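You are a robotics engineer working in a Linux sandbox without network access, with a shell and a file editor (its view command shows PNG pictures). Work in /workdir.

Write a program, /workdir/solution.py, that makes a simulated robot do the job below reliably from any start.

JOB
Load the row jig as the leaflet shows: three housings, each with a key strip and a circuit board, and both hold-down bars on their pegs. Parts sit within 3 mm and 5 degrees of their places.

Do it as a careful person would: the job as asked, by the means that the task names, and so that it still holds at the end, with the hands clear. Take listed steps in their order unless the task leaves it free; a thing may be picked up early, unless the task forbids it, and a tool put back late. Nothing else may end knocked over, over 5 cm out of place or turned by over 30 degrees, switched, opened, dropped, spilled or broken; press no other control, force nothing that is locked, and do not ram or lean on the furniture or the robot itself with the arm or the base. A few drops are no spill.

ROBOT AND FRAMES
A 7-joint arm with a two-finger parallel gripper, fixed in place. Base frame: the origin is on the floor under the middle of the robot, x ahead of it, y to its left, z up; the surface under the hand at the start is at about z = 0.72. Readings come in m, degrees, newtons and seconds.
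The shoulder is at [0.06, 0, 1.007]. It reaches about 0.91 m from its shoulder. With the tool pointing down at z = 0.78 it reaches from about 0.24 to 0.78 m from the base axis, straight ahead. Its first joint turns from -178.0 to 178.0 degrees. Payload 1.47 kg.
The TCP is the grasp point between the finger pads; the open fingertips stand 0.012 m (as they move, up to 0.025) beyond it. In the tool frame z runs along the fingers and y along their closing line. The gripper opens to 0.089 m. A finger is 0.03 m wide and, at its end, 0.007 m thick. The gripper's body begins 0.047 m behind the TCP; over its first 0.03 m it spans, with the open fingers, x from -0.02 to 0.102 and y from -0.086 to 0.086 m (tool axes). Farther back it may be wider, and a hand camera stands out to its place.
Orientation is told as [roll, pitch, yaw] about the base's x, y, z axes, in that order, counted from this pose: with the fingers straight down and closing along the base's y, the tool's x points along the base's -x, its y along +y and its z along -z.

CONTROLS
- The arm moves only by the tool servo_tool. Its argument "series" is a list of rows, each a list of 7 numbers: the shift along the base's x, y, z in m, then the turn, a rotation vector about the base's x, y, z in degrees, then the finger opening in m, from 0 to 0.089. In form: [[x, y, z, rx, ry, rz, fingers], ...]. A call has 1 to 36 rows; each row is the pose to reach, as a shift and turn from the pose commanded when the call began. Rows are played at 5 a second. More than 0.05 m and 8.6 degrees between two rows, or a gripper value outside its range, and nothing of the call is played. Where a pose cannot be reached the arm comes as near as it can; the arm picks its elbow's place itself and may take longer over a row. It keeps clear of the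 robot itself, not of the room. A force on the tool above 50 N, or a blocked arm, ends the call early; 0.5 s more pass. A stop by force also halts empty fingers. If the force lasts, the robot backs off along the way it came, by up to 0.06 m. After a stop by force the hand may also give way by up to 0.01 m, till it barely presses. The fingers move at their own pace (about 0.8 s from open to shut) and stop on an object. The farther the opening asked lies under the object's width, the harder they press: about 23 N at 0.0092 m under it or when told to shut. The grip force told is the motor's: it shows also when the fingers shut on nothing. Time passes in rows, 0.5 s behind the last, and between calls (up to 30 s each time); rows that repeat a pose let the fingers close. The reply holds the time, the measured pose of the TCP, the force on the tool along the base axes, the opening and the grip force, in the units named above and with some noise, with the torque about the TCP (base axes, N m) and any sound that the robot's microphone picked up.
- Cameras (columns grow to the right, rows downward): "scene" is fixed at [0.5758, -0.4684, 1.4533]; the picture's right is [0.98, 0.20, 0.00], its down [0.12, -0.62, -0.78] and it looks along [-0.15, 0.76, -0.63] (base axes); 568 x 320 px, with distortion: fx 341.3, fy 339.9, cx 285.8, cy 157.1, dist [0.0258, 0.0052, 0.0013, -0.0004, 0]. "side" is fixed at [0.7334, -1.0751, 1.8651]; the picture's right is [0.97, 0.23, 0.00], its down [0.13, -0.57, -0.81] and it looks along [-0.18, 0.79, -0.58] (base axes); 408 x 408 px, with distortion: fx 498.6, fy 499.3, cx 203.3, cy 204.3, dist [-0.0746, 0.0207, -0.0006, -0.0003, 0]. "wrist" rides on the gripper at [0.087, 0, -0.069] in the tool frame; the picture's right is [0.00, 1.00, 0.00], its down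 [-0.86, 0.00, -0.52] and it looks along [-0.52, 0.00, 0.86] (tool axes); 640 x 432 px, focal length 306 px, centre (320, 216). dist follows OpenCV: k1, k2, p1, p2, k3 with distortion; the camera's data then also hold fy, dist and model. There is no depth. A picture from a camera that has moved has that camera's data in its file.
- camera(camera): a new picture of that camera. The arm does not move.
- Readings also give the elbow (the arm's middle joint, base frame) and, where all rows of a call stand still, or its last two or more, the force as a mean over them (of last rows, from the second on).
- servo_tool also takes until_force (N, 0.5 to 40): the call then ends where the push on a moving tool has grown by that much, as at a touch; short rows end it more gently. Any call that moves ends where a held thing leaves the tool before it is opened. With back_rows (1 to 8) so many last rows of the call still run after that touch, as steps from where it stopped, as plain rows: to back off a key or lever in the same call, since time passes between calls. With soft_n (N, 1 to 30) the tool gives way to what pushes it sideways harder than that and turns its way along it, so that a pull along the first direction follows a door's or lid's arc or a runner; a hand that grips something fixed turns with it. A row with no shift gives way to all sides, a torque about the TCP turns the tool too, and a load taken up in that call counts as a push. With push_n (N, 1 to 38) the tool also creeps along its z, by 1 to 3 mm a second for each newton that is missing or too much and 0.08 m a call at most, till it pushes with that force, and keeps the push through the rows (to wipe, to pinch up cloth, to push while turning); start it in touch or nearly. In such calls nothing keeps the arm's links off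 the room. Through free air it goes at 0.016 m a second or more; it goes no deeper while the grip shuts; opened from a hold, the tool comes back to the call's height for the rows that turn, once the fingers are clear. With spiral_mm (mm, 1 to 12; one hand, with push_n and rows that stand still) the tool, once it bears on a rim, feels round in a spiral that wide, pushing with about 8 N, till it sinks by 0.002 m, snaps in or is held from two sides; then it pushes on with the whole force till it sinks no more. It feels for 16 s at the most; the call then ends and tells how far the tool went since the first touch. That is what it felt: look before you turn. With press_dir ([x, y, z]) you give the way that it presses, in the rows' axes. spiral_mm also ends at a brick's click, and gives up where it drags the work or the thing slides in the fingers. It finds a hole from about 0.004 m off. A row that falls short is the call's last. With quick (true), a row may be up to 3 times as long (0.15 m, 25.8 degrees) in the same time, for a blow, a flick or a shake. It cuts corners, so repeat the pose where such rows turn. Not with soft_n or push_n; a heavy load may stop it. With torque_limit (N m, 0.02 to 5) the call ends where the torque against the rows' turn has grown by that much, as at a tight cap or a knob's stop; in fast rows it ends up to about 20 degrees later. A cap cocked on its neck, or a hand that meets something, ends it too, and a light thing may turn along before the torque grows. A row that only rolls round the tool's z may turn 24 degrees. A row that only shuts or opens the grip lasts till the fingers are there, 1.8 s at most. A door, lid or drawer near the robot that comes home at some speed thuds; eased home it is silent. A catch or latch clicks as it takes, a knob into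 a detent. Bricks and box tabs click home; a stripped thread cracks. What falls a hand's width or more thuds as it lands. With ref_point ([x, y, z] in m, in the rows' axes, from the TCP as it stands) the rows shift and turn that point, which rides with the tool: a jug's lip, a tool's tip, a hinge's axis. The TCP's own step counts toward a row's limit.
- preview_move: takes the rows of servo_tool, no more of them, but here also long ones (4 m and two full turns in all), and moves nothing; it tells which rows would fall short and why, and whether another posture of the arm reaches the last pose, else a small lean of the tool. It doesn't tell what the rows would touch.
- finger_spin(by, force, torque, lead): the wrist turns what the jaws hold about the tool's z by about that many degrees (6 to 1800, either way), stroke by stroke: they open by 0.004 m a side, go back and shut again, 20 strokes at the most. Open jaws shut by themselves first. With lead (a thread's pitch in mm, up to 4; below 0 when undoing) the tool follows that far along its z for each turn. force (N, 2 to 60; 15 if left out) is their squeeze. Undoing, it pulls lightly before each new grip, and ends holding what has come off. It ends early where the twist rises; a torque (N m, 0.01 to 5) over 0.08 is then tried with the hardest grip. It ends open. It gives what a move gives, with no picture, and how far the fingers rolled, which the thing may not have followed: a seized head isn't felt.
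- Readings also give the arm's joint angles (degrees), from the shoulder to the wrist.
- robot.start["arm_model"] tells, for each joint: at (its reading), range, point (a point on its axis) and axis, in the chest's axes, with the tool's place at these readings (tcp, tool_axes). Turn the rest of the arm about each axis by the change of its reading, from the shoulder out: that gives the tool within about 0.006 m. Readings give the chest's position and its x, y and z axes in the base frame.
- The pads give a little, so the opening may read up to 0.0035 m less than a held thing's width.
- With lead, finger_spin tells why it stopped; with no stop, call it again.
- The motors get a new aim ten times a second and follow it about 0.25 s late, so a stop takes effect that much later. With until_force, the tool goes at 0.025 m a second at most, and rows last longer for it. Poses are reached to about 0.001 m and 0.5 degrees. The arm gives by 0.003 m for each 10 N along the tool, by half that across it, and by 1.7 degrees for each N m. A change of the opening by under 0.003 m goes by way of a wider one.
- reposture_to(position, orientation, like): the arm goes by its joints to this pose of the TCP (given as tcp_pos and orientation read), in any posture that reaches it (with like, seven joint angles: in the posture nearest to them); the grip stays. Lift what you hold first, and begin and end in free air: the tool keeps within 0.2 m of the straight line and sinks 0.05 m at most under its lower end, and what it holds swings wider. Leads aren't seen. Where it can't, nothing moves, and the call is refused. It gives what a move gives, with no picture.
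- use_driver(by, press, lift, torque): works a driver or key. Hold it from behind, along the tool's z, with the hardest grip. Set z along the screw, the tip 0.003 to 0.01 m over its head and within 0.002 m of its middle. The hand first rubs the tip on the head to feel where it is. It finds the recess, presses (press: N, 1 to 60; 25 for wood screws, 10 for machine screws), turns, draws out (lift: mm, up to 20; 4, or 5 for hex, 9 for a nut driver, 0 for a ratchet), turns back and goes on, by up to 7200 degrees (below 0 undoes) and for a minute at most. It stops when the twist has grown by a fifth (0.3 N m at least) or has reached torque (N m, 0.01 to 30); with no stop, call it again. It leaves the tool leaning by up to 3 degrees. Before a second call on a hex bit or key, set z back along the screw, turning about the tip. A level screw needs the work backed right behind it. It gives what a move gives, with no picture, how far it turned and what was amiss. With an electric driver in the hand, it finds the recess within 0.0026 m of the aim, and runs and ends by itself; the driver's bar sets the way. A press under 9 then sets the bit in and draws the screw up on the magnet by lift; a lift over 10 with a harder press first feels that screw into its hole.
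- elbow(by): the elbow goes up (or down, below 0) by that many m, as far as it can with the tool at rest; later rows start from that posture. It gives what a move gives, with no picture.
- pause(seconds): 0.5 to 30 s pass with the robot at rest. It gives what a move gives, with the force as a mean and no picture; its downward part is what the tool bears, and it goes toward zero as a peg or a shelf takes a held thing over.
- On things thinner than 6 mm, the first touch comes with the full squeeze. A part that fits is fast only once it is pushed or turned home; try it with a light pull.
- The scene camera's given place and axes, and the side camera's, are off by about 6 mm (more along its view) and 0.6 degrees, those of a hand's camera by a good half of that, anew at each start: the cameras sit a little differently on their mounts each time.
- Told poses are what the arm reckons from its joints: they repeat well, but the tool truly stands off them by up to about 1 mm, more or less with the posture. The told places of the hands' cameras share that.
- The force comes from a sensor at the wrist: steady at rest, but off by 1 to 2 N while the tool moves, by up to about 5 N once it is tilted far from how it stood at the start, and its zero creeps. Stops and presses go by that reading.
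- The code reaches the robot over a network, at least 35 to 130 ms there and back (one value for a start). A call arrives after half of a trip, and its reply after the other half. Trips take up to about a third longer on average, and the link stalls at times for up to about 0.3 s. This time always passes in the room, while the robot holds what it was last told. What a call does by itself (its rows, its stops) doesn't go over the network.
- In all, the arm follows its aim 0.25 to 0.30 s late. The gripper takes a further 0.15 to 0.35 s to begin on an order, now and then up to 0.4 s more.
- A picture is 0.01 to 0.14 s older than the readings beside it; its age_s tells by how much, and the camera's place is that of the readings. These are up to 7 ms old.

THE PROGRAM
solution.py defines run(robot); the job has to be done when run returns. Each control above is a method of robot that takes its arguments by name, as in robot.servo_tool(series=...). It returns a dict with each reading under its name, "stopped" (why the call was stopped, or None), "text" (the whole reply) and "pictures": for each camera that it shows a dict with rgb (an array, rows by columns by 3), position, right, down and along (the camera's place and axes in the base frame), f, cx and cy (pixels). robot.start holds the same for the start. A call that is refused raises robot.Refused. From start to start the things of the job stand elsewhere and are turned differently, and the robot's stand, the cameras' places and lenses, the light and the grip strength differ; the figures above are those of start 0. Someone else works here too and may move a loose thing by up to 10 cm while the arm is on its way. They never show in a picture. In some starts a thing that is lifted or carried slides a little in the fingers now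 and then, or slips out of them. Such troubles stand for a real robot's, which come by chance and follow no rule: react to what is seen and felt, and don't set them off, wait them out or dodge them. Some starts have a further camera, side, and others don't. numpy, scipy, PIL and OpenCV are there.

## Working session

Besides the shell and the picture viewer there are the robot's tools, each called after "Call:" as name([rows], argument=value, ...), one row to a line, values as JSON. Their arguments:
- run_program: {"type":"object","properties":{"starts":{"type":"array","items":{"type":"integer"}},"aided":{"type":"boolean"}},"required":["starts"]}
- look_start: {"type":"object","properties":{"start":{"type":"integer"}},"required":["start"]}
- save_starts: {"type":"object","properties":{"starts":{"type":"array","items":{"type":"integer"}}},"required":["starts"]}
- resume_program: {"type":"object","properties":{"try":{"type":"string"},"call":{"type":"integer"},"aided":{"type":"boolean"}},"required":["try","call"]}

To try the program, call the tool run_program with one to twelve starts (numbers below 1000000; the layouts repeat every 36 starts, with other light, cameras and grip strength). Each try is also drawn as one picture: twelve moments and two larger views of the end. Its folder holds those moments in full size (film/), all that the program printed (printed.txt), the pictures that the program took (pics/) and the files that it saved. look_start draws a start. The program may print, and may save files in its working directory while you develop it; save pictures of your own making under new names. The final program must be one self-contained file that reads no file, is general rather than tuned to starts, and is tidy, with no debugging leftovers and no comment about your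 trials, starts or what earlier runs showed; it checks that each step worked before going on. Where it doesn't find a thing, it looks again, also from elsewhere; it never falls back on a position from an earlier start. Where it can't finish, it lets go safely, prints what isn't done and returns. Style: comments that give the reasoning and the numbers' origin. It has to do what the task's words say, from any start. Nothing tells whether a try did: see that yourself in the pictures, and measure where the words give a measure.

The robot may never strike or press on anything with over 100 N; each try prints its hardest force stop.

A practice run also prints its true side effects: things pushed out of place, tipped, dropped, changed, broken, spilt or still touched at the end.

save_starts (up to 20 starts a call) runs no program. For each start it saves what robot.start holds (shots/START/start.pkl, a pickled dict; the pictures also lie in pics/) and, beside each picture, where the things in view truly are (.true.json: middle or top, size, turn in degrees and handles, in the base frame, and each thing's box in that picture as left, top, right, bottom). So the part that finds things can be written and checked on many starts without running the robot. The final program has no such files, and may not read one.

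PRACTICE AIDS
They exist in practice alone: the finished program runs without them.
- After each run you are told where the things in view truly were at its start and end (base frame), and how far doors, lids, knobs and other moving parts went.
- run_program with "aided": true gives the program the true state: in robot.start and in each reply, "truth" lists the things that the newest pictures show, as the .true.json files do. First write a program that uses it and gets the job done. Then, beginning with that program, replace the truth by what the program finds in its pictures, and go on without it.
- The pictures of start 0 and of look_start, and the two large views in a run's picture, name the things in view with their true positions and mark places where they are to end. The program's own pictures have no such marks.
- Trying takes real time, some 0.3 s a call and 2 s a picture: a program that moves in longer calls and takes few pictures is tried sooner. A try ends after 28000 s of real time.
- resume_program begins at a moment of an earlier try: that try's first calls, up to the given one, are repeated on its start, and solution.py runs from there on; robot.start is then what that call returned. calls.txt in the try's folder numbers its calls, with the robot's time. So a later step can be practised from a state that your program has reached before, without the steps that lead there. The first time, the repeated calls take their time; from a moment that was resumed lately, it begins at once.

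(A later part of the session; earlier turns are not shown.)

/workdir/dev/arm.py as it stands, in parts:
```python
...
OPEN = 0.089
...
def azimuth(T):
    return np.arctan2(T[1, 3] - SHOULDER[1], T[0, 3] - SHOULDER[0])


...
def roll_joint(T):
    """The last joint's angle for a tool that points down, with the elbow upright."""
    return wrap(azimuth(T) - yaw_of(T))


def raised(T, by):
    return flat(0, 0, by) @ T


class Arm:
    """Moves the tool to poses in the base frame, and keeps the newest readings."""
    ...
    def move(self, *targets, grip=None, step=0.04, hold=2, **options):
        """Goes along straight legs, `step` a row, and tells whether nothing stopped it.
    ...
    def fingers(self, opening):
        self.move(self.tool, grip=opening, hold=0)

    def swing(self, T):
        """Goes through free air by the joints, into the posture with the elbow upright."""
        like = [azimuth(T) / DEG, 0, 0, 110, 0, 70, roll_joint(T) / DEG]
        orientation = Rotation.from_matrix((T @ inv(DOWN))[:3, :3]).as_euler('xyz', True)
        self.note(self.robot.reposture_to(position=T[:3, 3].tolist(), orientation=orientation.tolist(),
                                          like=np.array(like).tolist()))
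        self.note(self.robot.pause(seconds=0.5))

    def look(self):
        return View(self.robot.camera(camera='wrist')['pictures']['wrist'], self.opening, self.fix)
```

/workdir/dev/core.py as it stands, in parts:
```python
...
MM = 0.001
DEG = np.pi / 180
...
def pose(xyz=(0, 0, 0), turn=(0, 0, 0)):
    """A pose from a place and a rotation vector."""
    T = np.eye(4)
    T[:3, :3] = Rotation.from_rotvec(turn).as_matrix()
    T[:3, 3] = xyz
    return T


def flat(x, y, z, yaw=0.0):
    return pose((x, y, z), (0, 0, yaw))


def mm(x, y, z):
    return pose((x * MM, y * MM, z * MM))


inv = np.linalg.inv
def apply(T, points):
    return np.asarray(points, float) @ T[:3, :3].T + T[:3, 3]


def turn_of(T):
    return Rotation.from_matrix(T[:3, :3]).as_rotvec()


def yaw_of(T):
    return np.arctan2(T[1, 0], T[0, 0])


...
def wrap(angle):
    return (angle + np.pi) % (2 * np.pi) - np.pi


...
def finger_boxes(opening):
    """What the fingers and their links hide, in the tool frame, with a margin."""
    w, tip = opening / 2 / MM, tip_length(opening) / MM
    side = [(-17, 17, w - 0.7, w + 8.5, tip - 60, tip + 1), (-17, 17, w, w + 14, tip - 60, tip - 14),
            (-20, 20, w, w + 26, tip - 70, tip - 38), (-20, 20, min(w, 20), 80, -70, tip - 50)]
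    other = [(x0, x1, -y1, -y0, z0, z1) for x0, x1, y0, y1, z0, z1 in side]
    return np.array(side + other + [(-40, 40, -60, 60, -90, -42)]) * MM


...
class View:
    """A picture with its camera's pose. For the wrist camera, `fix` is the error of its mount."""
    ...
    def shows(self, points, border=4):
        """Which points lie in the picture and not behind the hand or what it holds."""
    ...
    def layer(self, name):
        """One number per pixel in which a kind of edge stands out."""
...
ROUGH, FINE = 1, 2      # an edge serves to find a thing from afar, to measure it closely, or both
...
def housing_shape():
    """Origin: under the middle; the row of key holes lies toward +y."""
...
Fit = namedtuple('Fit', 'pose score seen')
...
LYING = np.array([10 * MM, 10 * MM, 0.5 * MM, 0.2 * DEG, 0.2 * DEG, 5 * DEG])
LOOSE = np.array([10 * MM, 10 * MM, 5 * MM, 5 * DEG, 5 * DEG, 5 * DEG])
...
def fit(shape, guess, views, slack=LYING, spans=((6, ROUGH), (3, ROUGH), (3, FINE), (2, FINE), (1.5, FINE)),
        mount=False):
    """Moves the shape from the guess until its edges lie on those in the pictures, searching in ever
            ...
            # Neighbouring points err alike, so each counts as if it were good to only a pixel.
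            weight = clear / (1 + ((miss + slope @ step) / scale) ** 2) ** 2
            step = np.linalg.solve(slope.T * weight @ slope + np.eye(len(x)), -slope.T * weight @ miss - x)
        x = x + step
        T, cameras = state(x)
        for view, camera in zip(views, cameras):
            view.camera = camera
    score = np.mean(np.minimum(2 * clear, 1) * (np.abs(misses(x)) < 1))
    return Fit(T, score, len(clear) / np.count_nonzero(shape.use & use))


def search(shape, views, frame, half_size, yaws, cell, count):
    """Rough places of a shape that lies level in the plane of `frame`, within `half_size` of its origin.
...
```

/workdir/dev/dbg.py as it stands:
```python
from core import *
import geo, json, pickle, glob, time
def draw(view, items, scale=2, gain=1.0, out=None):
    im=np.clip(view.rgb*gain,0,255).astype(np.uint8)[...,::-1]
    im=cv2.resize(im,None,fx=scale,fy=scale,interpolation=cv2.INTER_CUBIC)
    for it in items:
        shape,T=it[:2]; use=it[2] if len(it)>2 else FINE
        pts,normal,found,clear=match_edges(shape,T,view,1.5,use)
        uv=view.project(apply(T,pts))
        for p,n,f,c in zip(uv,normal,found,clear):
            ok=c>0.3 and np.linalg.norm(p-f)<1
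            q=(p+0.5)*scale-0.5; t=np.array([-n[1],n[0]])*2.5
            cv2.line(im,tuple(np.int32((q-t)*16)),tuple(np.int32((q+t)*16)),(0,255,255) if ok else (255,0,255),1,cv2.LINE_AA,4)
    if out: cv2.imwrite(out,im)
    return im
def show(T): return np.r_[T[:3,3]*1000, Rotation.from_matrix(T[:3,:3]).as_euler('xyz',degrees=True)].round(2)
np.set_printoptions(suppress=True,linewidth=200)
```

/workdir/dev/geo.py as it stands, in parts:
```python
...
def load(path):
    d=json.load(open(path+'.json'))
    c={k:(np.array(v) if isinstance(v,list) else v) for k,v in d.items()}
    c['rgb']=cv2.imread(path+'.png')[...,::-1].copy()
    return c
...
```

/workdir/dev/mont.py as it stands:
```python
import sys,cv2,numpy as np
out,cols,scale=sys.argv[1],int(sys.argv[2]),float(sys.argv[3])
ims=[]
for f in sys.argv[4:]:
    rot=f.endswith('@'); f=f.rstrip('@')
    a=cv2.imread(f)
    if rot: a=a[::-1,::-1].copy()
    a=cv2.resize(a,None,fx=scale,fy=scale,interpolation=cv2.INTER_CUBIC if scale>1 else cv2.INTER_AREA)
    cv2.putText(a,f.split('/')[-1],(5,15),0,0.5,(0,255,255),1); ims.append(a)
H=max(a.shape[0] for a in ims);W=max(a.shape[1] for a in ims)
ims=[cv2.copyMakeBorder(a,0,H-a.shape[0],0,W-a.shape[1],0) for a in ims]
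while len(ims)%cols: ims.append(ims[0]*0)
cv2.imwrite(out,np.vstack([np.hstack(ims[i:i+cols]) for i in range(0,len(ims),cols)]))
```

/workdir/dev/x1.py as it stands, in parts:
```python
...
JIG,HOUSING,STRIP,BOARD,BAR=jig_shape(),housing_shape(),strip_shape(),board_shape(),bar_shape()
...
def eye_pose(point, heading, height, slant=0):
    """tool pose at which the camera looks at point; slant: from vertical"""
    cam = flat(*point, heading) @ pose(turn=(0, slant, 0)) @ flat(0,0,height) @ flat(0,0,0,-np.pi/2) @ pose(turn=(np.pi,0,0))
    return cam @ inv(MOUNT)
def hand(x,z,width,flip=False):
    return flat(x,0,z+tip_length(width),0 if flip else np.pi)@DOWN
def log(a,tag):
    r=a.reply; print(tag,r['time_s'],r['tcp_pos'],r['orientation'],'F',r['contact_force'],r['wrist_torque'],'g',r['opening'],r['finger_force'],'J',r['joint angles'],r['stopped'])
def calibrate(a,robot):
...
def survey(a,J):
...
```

```bash
cd /workdir; cut -c1-230 runs/008_start11/printed.txt; python3 dev/mont.py view/a.png 3 0.8 runs/008_start11/pics/0[0-9][1-9]_wrist.png runs/008_start11/pics/0[1-9]0_wrist.png
```

```text
look 5.1 [0.4549, -0.0665, 0.9592] [0.1, 20.9, 170.5] F [-0.2, 0.2, 0.7] [-0.03, 0.01, 0.0] g 0.0889 0.1 J [-43.5, -31.5, 33.4, 150.0, 28.2, 38.7, -20.9] None
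[np.float64(0.71), np.float64(0.31), np.float64(0.88), np.float64(0.33)]
cal 9.2 [0.4272, -0.0982, 0.8393] [-0.2, -0.1, 90.0] F [-0.2, 0.1, 0.0] [-0.01, -0.02, -0.01] g 0.0889 0.1 J [-20.1, -4.8, 5.1, 145.8, 0.8, 38.8, 74.4] None
cal 14.6 [0.4271, -0.0437, 0.8392] [0.1, -0.1, -90.2] F [-0.1, 0.0, 0.2] [0.0, 0.0, -0.01] g 0.0889 0.1 J [-4.8, -6.7, -2.0, 147.9, -0.5, 38.7, -96.1] None
cal 17.9 [0.3886, -0.0705, 0.8758] [0.3, 31.0, -179.8] F [-0.4, 0.4, 1.1] [-0.06, 0.03, -0.04] g 0.0889 0.0 J [-28.1, -34.5, 25.8, 172.0, 64.1, 17.0, -61.1] None
jig [430.47, -70.17, 719.79, -0.08, 0.02, -90.09] 0.9314271351647755 fix [-0.66, 0.25, -8.09, 0.33, -0.07, 0.03]
survey 22.4 [0.4116, 0.2596, 0.9382] [-0.1, 26.0, 179.8] F [-0.3, 0.5, 0.9] [-0.06, 0.01, -0.04] g 0.0889 0.0 J [32.8, -15.6, 8.7, 145.1, -27.3, 33.5, 62.5] None
survey 27.1 [0.4108, -0.3302, 0.9386] [-0.1, 26.0, 179.9] F [-0.4, 0.5, 0.9] [-0.06, 0.01, -0.05] g 0.0889 0.1 J [-37.7, -5.6, -11.4, 134.2, 30.8, 37.8, -71.4] None
survey 29.9 [0.4108, -0.5199, 0.9382] [0.0, 26.1, 179.9] F [-0.3, 0.6, 0.8] [-0.08, 0.01, -0.06] g 0.0889 0.0 J [-73.5, 23.8, 12.8, 96.6, 23.5, 49.9, -75.8] None
h 0.56 [np.float64(0.31), np.float64(0.84)] [-332.53, 104.0, -0.08, 0.02, -0.0, -177.25]
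h 0.51 [np.float64(0.35), np.float64(0.73)] [-309.17, 2.85, -0.04, 0.0, 0.0, -2.13]
h 0.27 [np.float64(0.27), np.float64(0.2)] [-203.48, 112.28, -0.01, 0.0, -0.0, 5.51]
h 0.24 [np.float64(0.17), np.float64(0.14)] [-446.8, 8.31, 0.01, -0.0, -0.0, -2.49]
s 0.72 [np.float64(0.89)] [262.25, 108.03, 11.01, 0.0, -0.01, -0.57]
s 0.7 [np.float64(0.84)] [260.28, 74.55, 11.0, 0.0, -0.01, 0.62]
s 0.59 [np.float64(0.88)] [264.23, 141.64, 11.03, 0.01, -0.01, 0.4]
s 0.45 [np.float64(0.23)] [374.8, 61.87, 11.0, -0.0, -0.0, 100.14]
b 0.78 [np.float64(0.85)] [262.02, -60.31, 16.94, 0.02, 0.0, 1.47]
b 0.57 [np.float64(0.77)] [261.67, 18.09, 17.01, -0.0, -0.01, -0.58]
b 0.56 [np.float64(0.83)] [261.95, -138.48, 16.98, -0.0, 0.0, -0.81]
b 0.48 [np.float64(0.33)] [262.38, -100.46, 16.96, -0.01, -0.0, 179.21]
r 0.82 [np.float64(0.96)] [408.72, -14.38, 0.05, 0.01, 0.0, 100.16]
r 0.81 [np.float64(0.95)] [491.34, -16.59, 0.08, 0.0, -0.01, 91.86]
r 0.46 [np.float64(0.51)] [486.24, 141.99, 0.02, -0.0, 0.0, 91.82]
J= [[-0.0014927349117069418, 0.9999980216651986, 0.0013146893825144816, 0.43046574193776227], [-0.9999988281793414, -0.0014922869610181052, -0.00034164245975631393, -0.07017023818496049], [-0.0003396798900498308, -0.00131519782356
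FIX= [[0.9999991546755531, -0.0005969201705927471, -0.0011551339701051122, -0.0006619597289788583], [0.0005903228249333729, 0.9999835620215288, -0.005703262723858927, 0.00024726864810081794], [0.0011585193745958435, 0.005702576000
P= {'h': [[[-0.04655429939069392, -0.9989143507246623, 0.0016784291965854193, 0.5349640711987862], [0.9989156747131724, -0.04655492730735322, -0.0003369803180802532, 0.2622061271714985], [0.00041475362487969976, 0.0016609213507487[ WARN:0@0.069] global loadsave.cpp:275 findDecoder imread_('runs/008_start11/pics/0[1-9]0_wrist.png'): can't open/read file: check file path/integrity
Traceback (most recent call last):
  File "/workdir/dev/mont.py", line 8, in <module>
    a=cv2.resize(a,None,fx=scale,fy=scale,interpolation=cv2.INTER_CUBIC if scale>1 else cv2.INTER_AREA)
cv2.error: OpenCV(4.12.0) /io/opencv/modules/imgproc/src/resize.cpp:4208: error: (-215:Assertion failed) !ssize.empty() in function 'resize'
```

View /workdir/view/a.png

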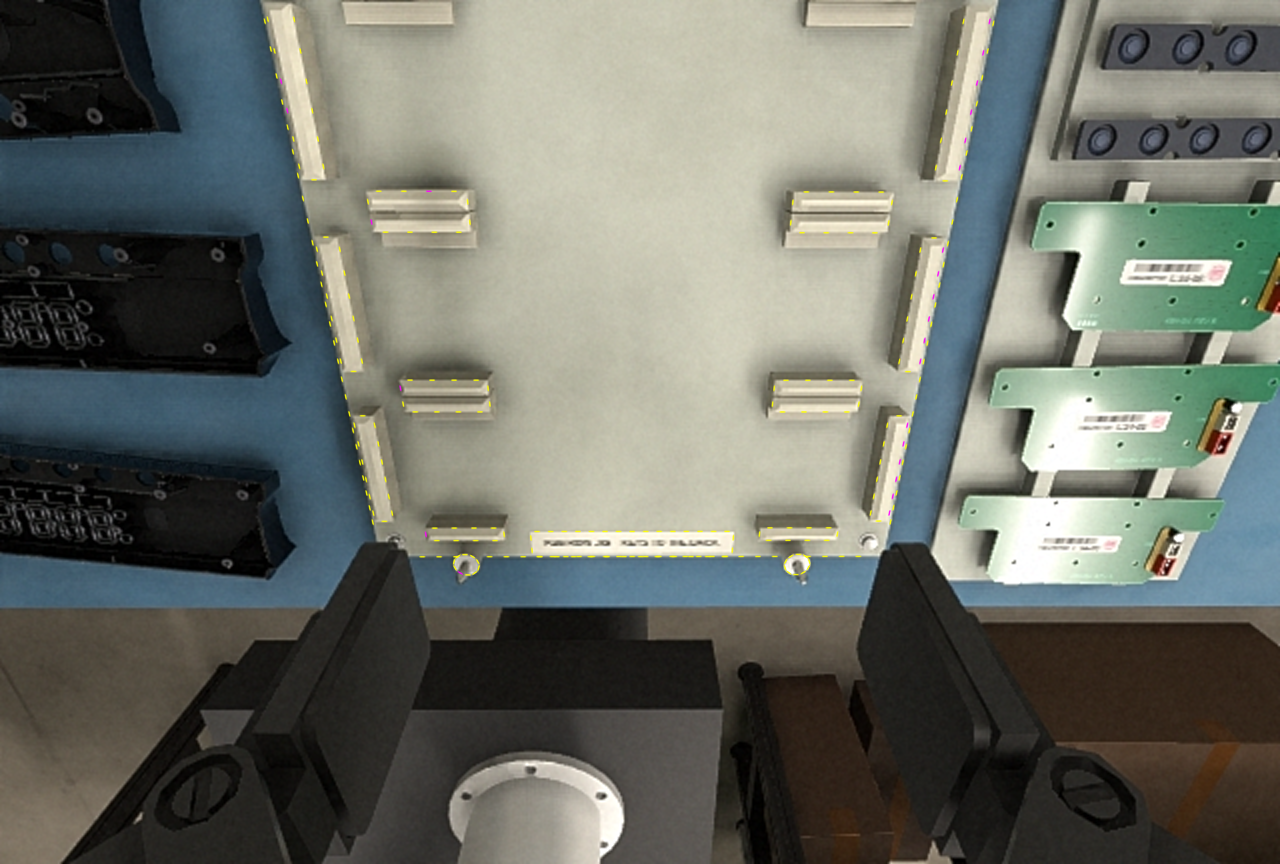

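```bash
cd /workdir; python3 dev/mont.py view/a.png 3 0.9 $(ls runs/008_start11/pics/*_wrist.png | tail -n +2)
```

```text
(no output)
```

View /workdir/view/a.png

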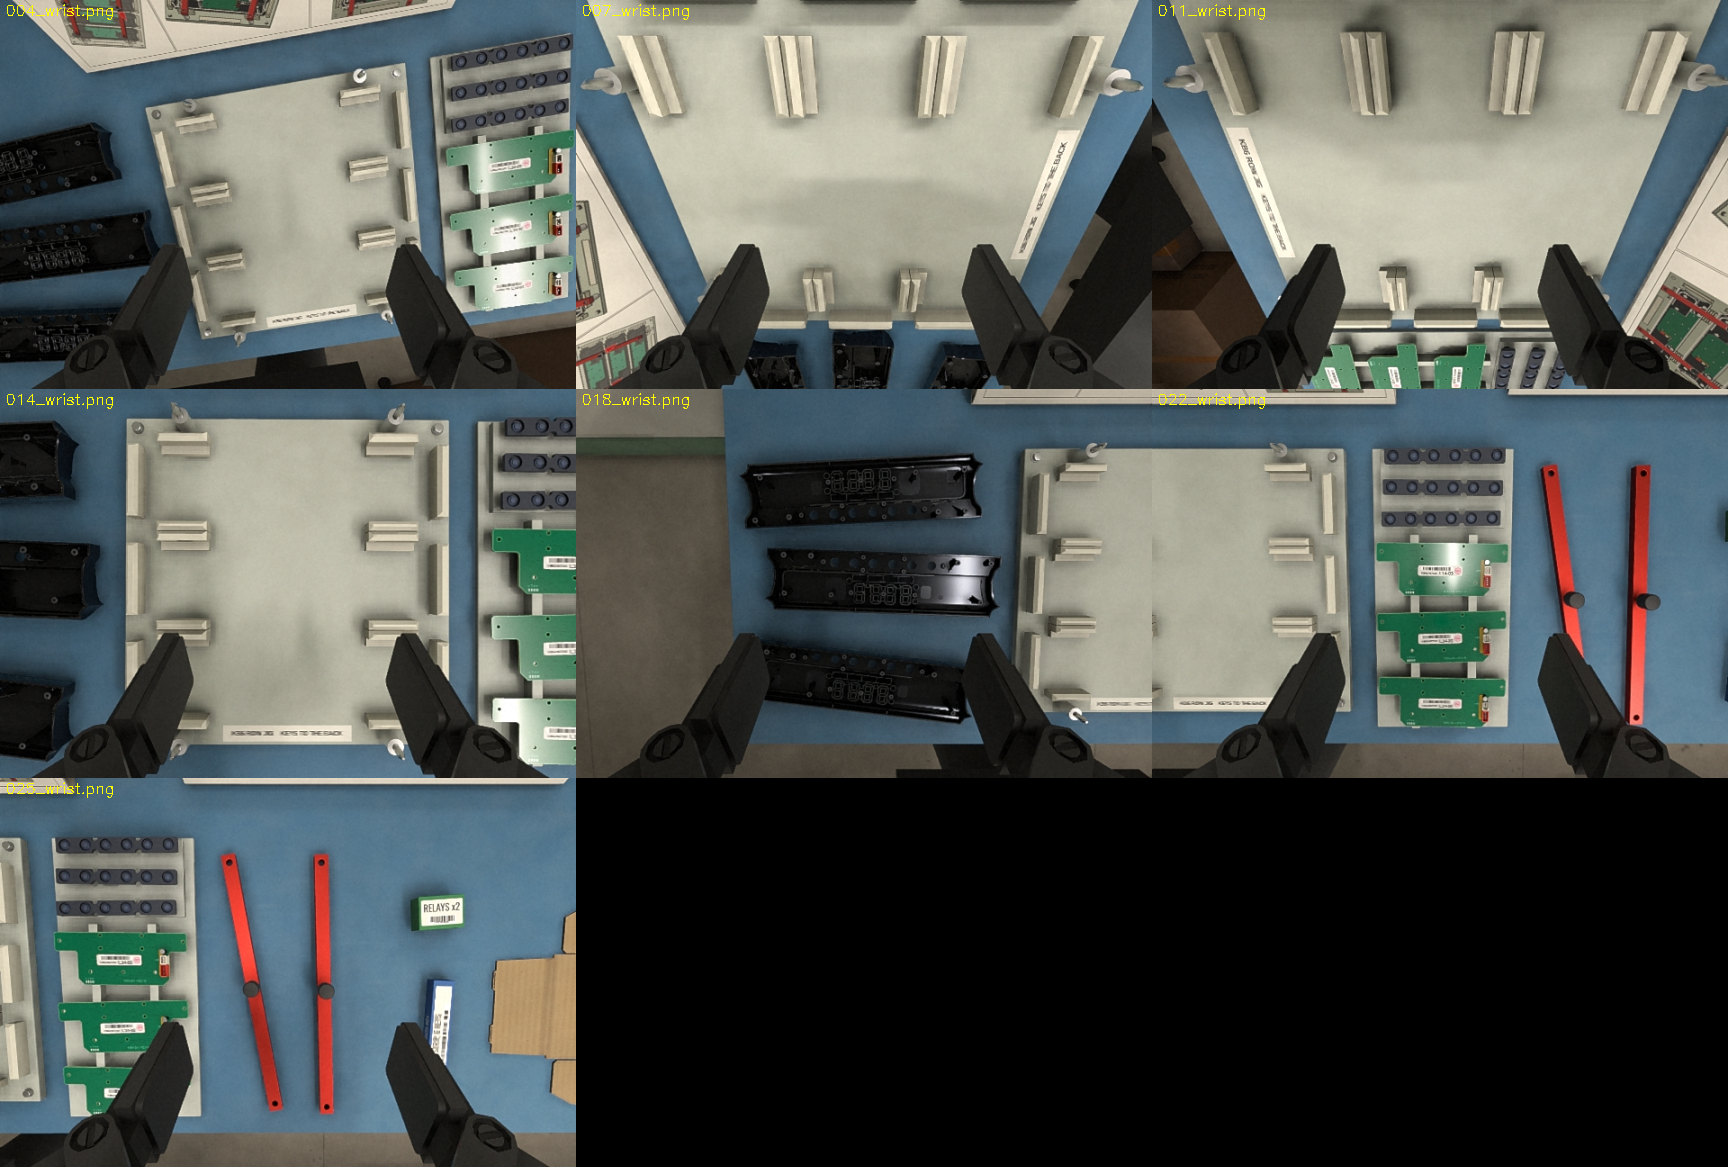

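```bash
cd /workdir/dev; cat > t3.py <<'E'
from dbg import *
exec([l for l in open('../runs/008_start11/printed.txt') if l.startswith('FIX=')][0]); exec([l for l in open('../runs/008_start11/printed.txt') if l.startswith('J=')][0])
J=np.array(J)
v=View(geo.load('../runs/008_start11/pics/018_wrist'),0.089,np.array(FIX))
yy,xx=np.mgrid[0:432,0:640]
d=np.stack([(xx-320)/306,(yy-216)/306,np.ones_like(xx)],-1).reshape(-1,3)*0.3
m=v.shows(apply(v.camera,d)).reshape(432,640)
im=v.rgb[...,::-1].copy(); im[~m,2]+=60
L=[v.layer(k) for k in ('light','blue')]
cv2.imwrite('../view/a.png',np.hstack([im]+[np.dstack([(l-l.min())/np.ptp(l)*255]*3) for l in L]))
H=housing_shape()
for s,T in search(H,[v],J@flat(-0.33,0,0),(0.2,0.22),np.arange(0,180,2)*DEG,0.002,5): print(s,show(inv(J)@T))
E
python3 t3.py
```

```text
0.5572832 [-336.  104.   -0.    0.    0.    2.]
0.5076787 [-310.    6.    0.    0.    0.  178.]
0.27236065 [-204.  114.   -0.    0.    0.    6.]
0.24390058 [-450.    6.    0.   -0.    0.    0.]
0.22753051 [-336. -110.   -0.    0.    0.  172.][ WARN:0@0.760] global loadsave.cpp:1063 imwrite_ Unsupported depth image for selected encoder is fallbacked to CV_8U.
```

View /workdir/view/a.png

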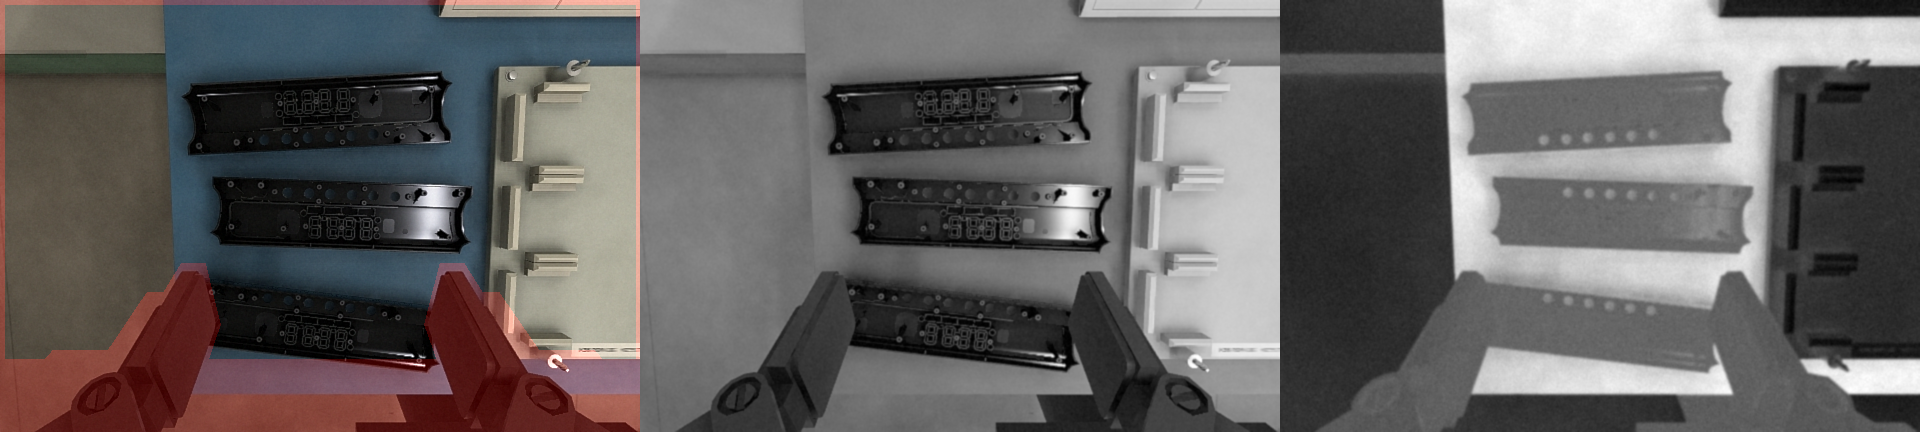

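```bash
cd /workdir/dev; python3 - <<'E'
s=open('core.py').read()
s=s.replace("""    return np.array(side + other + [(-40, 40, -60, 60, -90, -42)]) * MM""","""    return np.array(side + other) * MM""")
s=s.replace("""    return Fit(T, score,""","""    return Fit(T, float(score),""")
open('core.py','w').write(s)
E
python3 t3.py
cat > x2.py <<'E'
KINDS={'h':(HOUSING,0.070,0.005,0.082),'s':(STRIP,0.016,0.0057,0.025),'b':(BOARD,0.058,-0.003,0.067),'r':(BAR,0.018,0.012,0.04)}
FINEONLY=((4,FINE),(3,FINE),(2,FINE),(1.5,FINE))
def best_hand(T,z,w):
    return min((T@hand(0,z,w,f) for f in (0,1)),key=lambda G:abs(roll_joint(G)))
def carry(a,T,z):
    """up, over, with the turn that keeps J7 in range"""
    turn=-(roll_joint(T)-roll_joint(a.tool))+wrap(azimuth(T)-azimuth(a.tool))
    s=raised(a.tool,max(0,z-a.tool[2,3])); e=raised(T,z-T[2,3])
    mid=pose((s[:3,3]+e[:3,3])/2,(0,0,turn/2))@pose(turn=turn_of(s))
    a.move(s,mid,e,T,step=0.03)
def pick(a,k,T,J):
    S,w,z,op=KINDS[k]
    G=best_hand(T,z,w)
    if abs(a.joints[2])>25: a.swing(raised(a.tool,max(0,0.88-a.tool[2,3])))
    a.grip=op
    carry(a,raised(G,0.06),0.85); log(a,'pre')
    v=a.look(); f=fit(S,T,[v]); print(k,'prefit',round(f.score,2),round(f.seen,2),show(inv(T)@f.pose)); T=f.pose
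    G=best_hand(T,z,w)
    a.move(raised(G,0.02)); a.move(G,until_force=5); log(a,'down')
    a.fingers(max(0,w-0.012)); log(a,'shut')
    v=a.look(); f=fit(S,T,[v],LOOSE,FINEONLY); print(k,'shutfit',round(f.score,2),round(f.seen,2),show(inv(T)@f.pose))
    held=inv(a.tool)@f.pose
    a.move(raised(a.tool,0.06),step=0.02); log(a,'lift')
    v=a.look(); f=fit(S,a.tool@held,[v],LOOSE,FINEONLY); print(k,'liftfit',round(f.score,2),round(f.seen,2),show(inv(a.tool@held)@f.pose),'held',show(inv(v.tool)@f.pose))
    return inv(v.tool)@f.pose
def place(a,k,held,D,REF,Tref,above):
    S,w,z,op=KINDS[k]
    carry(a,raised(D@inv(held),above+0.012),0.83); log(a,'hover')
    for i in range(1):
        v=a.look(); f=fit(S,a.tool@held,[v],LOOSE,FINEONLY); print(k,'hoverfit',round(f.score,2),round(f.seen,2),show(inv(a.tool@held)@f.pose))
        held=inv(v.tool)@f.pose
        v.blockers.append((f.pose,S.boxes))
        g=fit(REF,Tref,[v],LYING,FINEONLY); print('  ref',round(g.score,2),round(g.seen,2),show(inv(Tref)@g.pose))
        D=g.pose@inv(Tref)@D
    a.move(raised(D@inv(held),-0.002),until_force=4); log(a,'touch')
    v=a.look(); f=fit(S,a.tool@held,[v],LOOSE,FINEONLY); print(k,'touchfit',round(f.score,2),round(f.seen,2),show(inv(D)@f.pose))
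    a.fingers(w+0.006); log(a,'open')
    v=a.look(); f=fit(S,D,[v],LOOSE,FINEONLY); print(k,'dropfit',round(f.score,2),round(f.seen,2),show(inv(D)@f.pose))
    a.move(raised(a.tool,0.05),step=0.02); log(a,'up')
    v=a.look(); f=fit(S,f.pose,[v],LOOSE,FINEONLY); print(k,'endfit',round(f.score,2),round(f.seen,2),show(inv(D)@f.pose))
    return f.pose
def run(robot):
    a=Arm(robot)
    J=calibrate(a,robot)
    P=survey(a,J)
    H=[]
    for T,y in zip(P['h'],(88,0,-88)):
        H.append(place(a,'h',pick(a,'h',T,J),J@mm(0,y,10.2),JIG,J,0.025)); print('housing in jig',show(inv(J)@H[-1]))
    for T,h in zip(P['s'],H):
        print('strip in housing',show(inv(h)@place(a,'s',pick(a,'s',T,J),h@mm(0,21.2,3.5),HOUSING,h,0.012)))
    for T,h in zip(P['b'],H):
        print('board in housing',show(inv(h)@place(a,'b',pick(a,'b',T,J),h@mm(0,1.7,16),HOUSING,h,0.012)))
    for T,x in zip(P['r'],(-93.5,93.5)):
        T=T if np.cos(yaw_of(T)-yaw_of(J)-np.pi/2)>0 else T@flat(0,0,0,np.pi)
        print('bar in jig',show(inv(J)@place(a,'r',pick(a,'r',T,J),J@mm(x,-0.8,31.2)@flat(0,0,0,np.pi/2),JIG,J,0.022)))
    a.fingers(OPEN)
    a.move(raised(a.tool,0.08)); a.swing(eye_pose(J[:3,3],yaw_of(J)+np.pi/2,0.3,10*DEG)); a.look()
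E
cat core.py arm.py x1.py x2.py > ../solution.py
```

```text
0.5572832 [-336.  104.   -0.    0.    0.    2.]
0.5076787 [-310.    6.    0.    0.    0.  178.]
0.47199517 [-336. -112.   -0.    0.    0.  172.]
0.27236065 [-204.  114.   -0.    0.    0.    6.]
0.27124953 [-206. -130.   -0.    0.    0.  172.][ WARN:0@0.593] global loadsave.cpp:1063 imwrite_ Unsupported depth image for selected encoder is fallbacked to CV_8U.
```

Call:
run_program(starts=[11])

```text
start 11: the program ran to its end; ended at 272 s after 203 calls; force stops 0; side effects: none; picture: runs/009_start11/film.png
truly, at the start (base frame, m): control panel housing middle [0.316, 0.264, 0.735], turned -97.0 degrees; rubber key strip middle [0.505, -0.331, 0.735], turned -89.0 degrees; display circuit board middle [0.292, -0.332, 0.738], turned -91.0 degrees; control panel housing middle [0.434, 0.239, 0.735], turned -92.0 degrees; rubber key strip middle [0.538, -0.333, 0.735], turned -90.0 degrees; display circuit board middle [0.37, -0.332, 0.738], turned -89.0 degrees; control panel housing middle [0.535, 0.263, 0.735], turned 93.0 degrees; rubber key strip middle [0.572, -0.335, 0.735], turned -90.0 degrees; display circuit board middle [0.448, -0.332, 0.738], turned -91.0 degrees; hold-down bar middle [0.415, -0.479, 0.735], turned -80.0 degrees; hold-down bar middle [0.413, -0.562, 0.735], turned 92.0 degrees; foam parts rest middle [0.42, -0.333, 0.727], turned -90.0 degrees
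truly, at the end (base frame, m): control panel housing middle [0.343, -0.071, 0.745], turned -90.0 degrees; rubber key strip middle [0.453, -0.07, 0.737], turned -90.0 degrees; display circuit board middle [0.433, -0.07, 0.747], turned -89.0 degrees; control panel housing middle [0.431, -0.07, 0.745], turned -90.0 degrees; rubber key strip middle [0.541, -0.071, 0.737], turned -90.0 degrees; display circuit board middle [0.521, -0.071, 0.747], turned -90.0 degrees; control panel housing middle [0.52, -0.071, 0.745], turned -90.0 degrees; rubber key strip middle [0.365, -0.071, 0.737], turned -90.0 degrees; display circuit board middle [0.346, -0.071, 0.747], turned -90.0 degrees; hold-down bar middle [0.431, 0.024, 0.765], turned -90.0 degrees; hold-down bar middle [0.43, -0.164, 0.765], turned 90.0 degrees; leaflet middle [0.729, -0.07, 0.853], turned -90.0 degrees; foam parts rest middle [0.42, -0.333, 0.727], turned -90.0 degrees
truly, parts that move: mailer left inner wall turns from 90 (shut) to 0 (open) degrees: 0 at the start, 0 to 0 on the way, 0 at the end; mailer left wall top turns from 90 (shut) to 0 (open) degrees: 0 at the start, 0 to 0 on the way, 0 at the end
tool changed by as much as was asked; the commanded pose now lies on the row's line, as far along as the tool got
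r touchfit 0.91 0.54 [1.32, -0.15, 0.29, 1.73, 0.87, 0.14]
open 241.2 [0.4311, 0.0218, 0.787] [-2.7, 0.1, -179.9] F [0.0, 0.1, 0.2] [-0.03, 0.01, -0.01] g 0.0238 0.0 J [2.2, 2.2, 0.4, 149.4, 5.7, 28.3, -2.5] None
r dropfit 0.88 0.56 [1.88, -0.1, 0.42, -0.27, 0.88, 0.13]
up 243.0 [0.4308, 0.0219, 0.8371] [-2.7, 0.1, -179.9] F [0.1, 0.3, 0.1] [-0.06, 0.02, -0.01] g 0.0238 0.0 J [2.0, -6.1, 0.3, 147.7, 4.5, 38.3, -1.3] None
r endfit 0.94 0.76 [2.32, 0.15, 1.29, 0.29, 0.08, 0.08]
bar in jig [-93.57, 1.38, 32.35, 0.28, 0.05, 90.06]
pre 248.7 [0.4132, -0.5611, 0.817] [0.0, -0.1, -178.3] F [-0.1, 0.2, 0.1] [-0.05, 0.0, 0.0] g 0.0398 0.0 J [-44.8, 49.4, -20.1, 71.7, 17.1, 61.9, -68.2] None
r prefit 0.93 0.76 [0.31, -0.27, 0.06, -0.0, 0.03, -0.05]
down 251.9 [0.4135, -0.5618, 0.7564] [0.0, -0.1, -178.3] F [-0.1, 0.4, 0.1] [-0.07, -0.02, 0.01] g 0.0398 0.0 J [-45.5, 54.6, -18.5, 72.6, 18.2, 55.7, -68.7] None
shut 253.4 [0.4136, -0.5616, 0.7565] [0.0, -0.1, -178.3] F [0.1, 1.1, 0.5] [-0.05, 0.0, 0.01] g 0.0179 20.7 J [-45.5, 54.6, -18.5, 72.6, 18.2, 55.7, -68.7] None
r shutfit 0.89 0.55 [-0.55, -0.45, -0.44, -2.58, 0.26, 0.07]
lift 255.4 [0.4136, -0.562, 0.8167] [0.0, -0.1, -178.3] F [0.1, 0.2, -1.2] [-0.04, 0.01, -0.01] g 0.0179 20.9 J [-45.2, 49.4, -19.4, 71.5, 16.5, 61.8, -67.8] None
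r liftfit 0.92 0.55 [-0.09, 0.09, -0.4, 0.05, 0.01, -0.01] held [-1.03, 0.32, 37.52, 177.49, -0.21, 0.01]
hover 259.7 [0.4305, -0.1648, 0.8221] [-2.6, -0.2, -179.9] F [0.0, 0.0, -1.2] [-0.02, 0.0, 0.0] g 0.0179 20.8 J [-8.2, 2.9, -16.6, 140.1, 4.9, 38.4, -28.8] None
r hoverfit 0.91 0.57 [0.48, -0.09, 0.55, 0.3, -0.15, 0.08]
  ref 0.65 0.29 [0.07, -0.02, -0.1, -0.02, -0.04, -0.02]
touch 262.3 [0.4301, -0.1646, 0.7872] [-2.1, 0.3, 179.8] F [-0.3, 0.6, 0.6] [-0.06, -0.02, -0.01] g 0.0179 20.4 J [-8.4, 8.0, -15.8, 141.7, 8.0, 31.5, -30.8] None
r touchfit 0.92 0.55 [-0.08, -0.54, -0.62, -0.35, 0.26, -0.0]
open 263.6 [0.4302, -0.1648, 0.786] [-2.1, 0.2, 179.8] F [0.3, 0.3, 0.3] [-0.05, 0.05, 0.02] g 0.0238 0.0 J [-8.4, 8.2, -15.8, 141.7, 8.1, 31.3, -30.9] None
r dropfit 0.86 0.57 [1.0, -0.11, -0.57, -0.24, 0.28, 0.01]
up 265.4 [0.4307, -0.165, 0.8363] [-2.1, 0.2, 179.8] F [0.4, 0.2, 0.0] [-0.02, 0.06, 0.0] g 0.0238 0.0 J [-8.1, 0.6, -16.7, 140.1, 3.3, 40.1, -27.2] None
r endfit 0.94 0.76 [0.73, -0.03, -0.05, -0.24, 0.21, 0.0]
bar in jig [93.58, -0.11, 31.11, -0.28, 0.22, 89.98]
```

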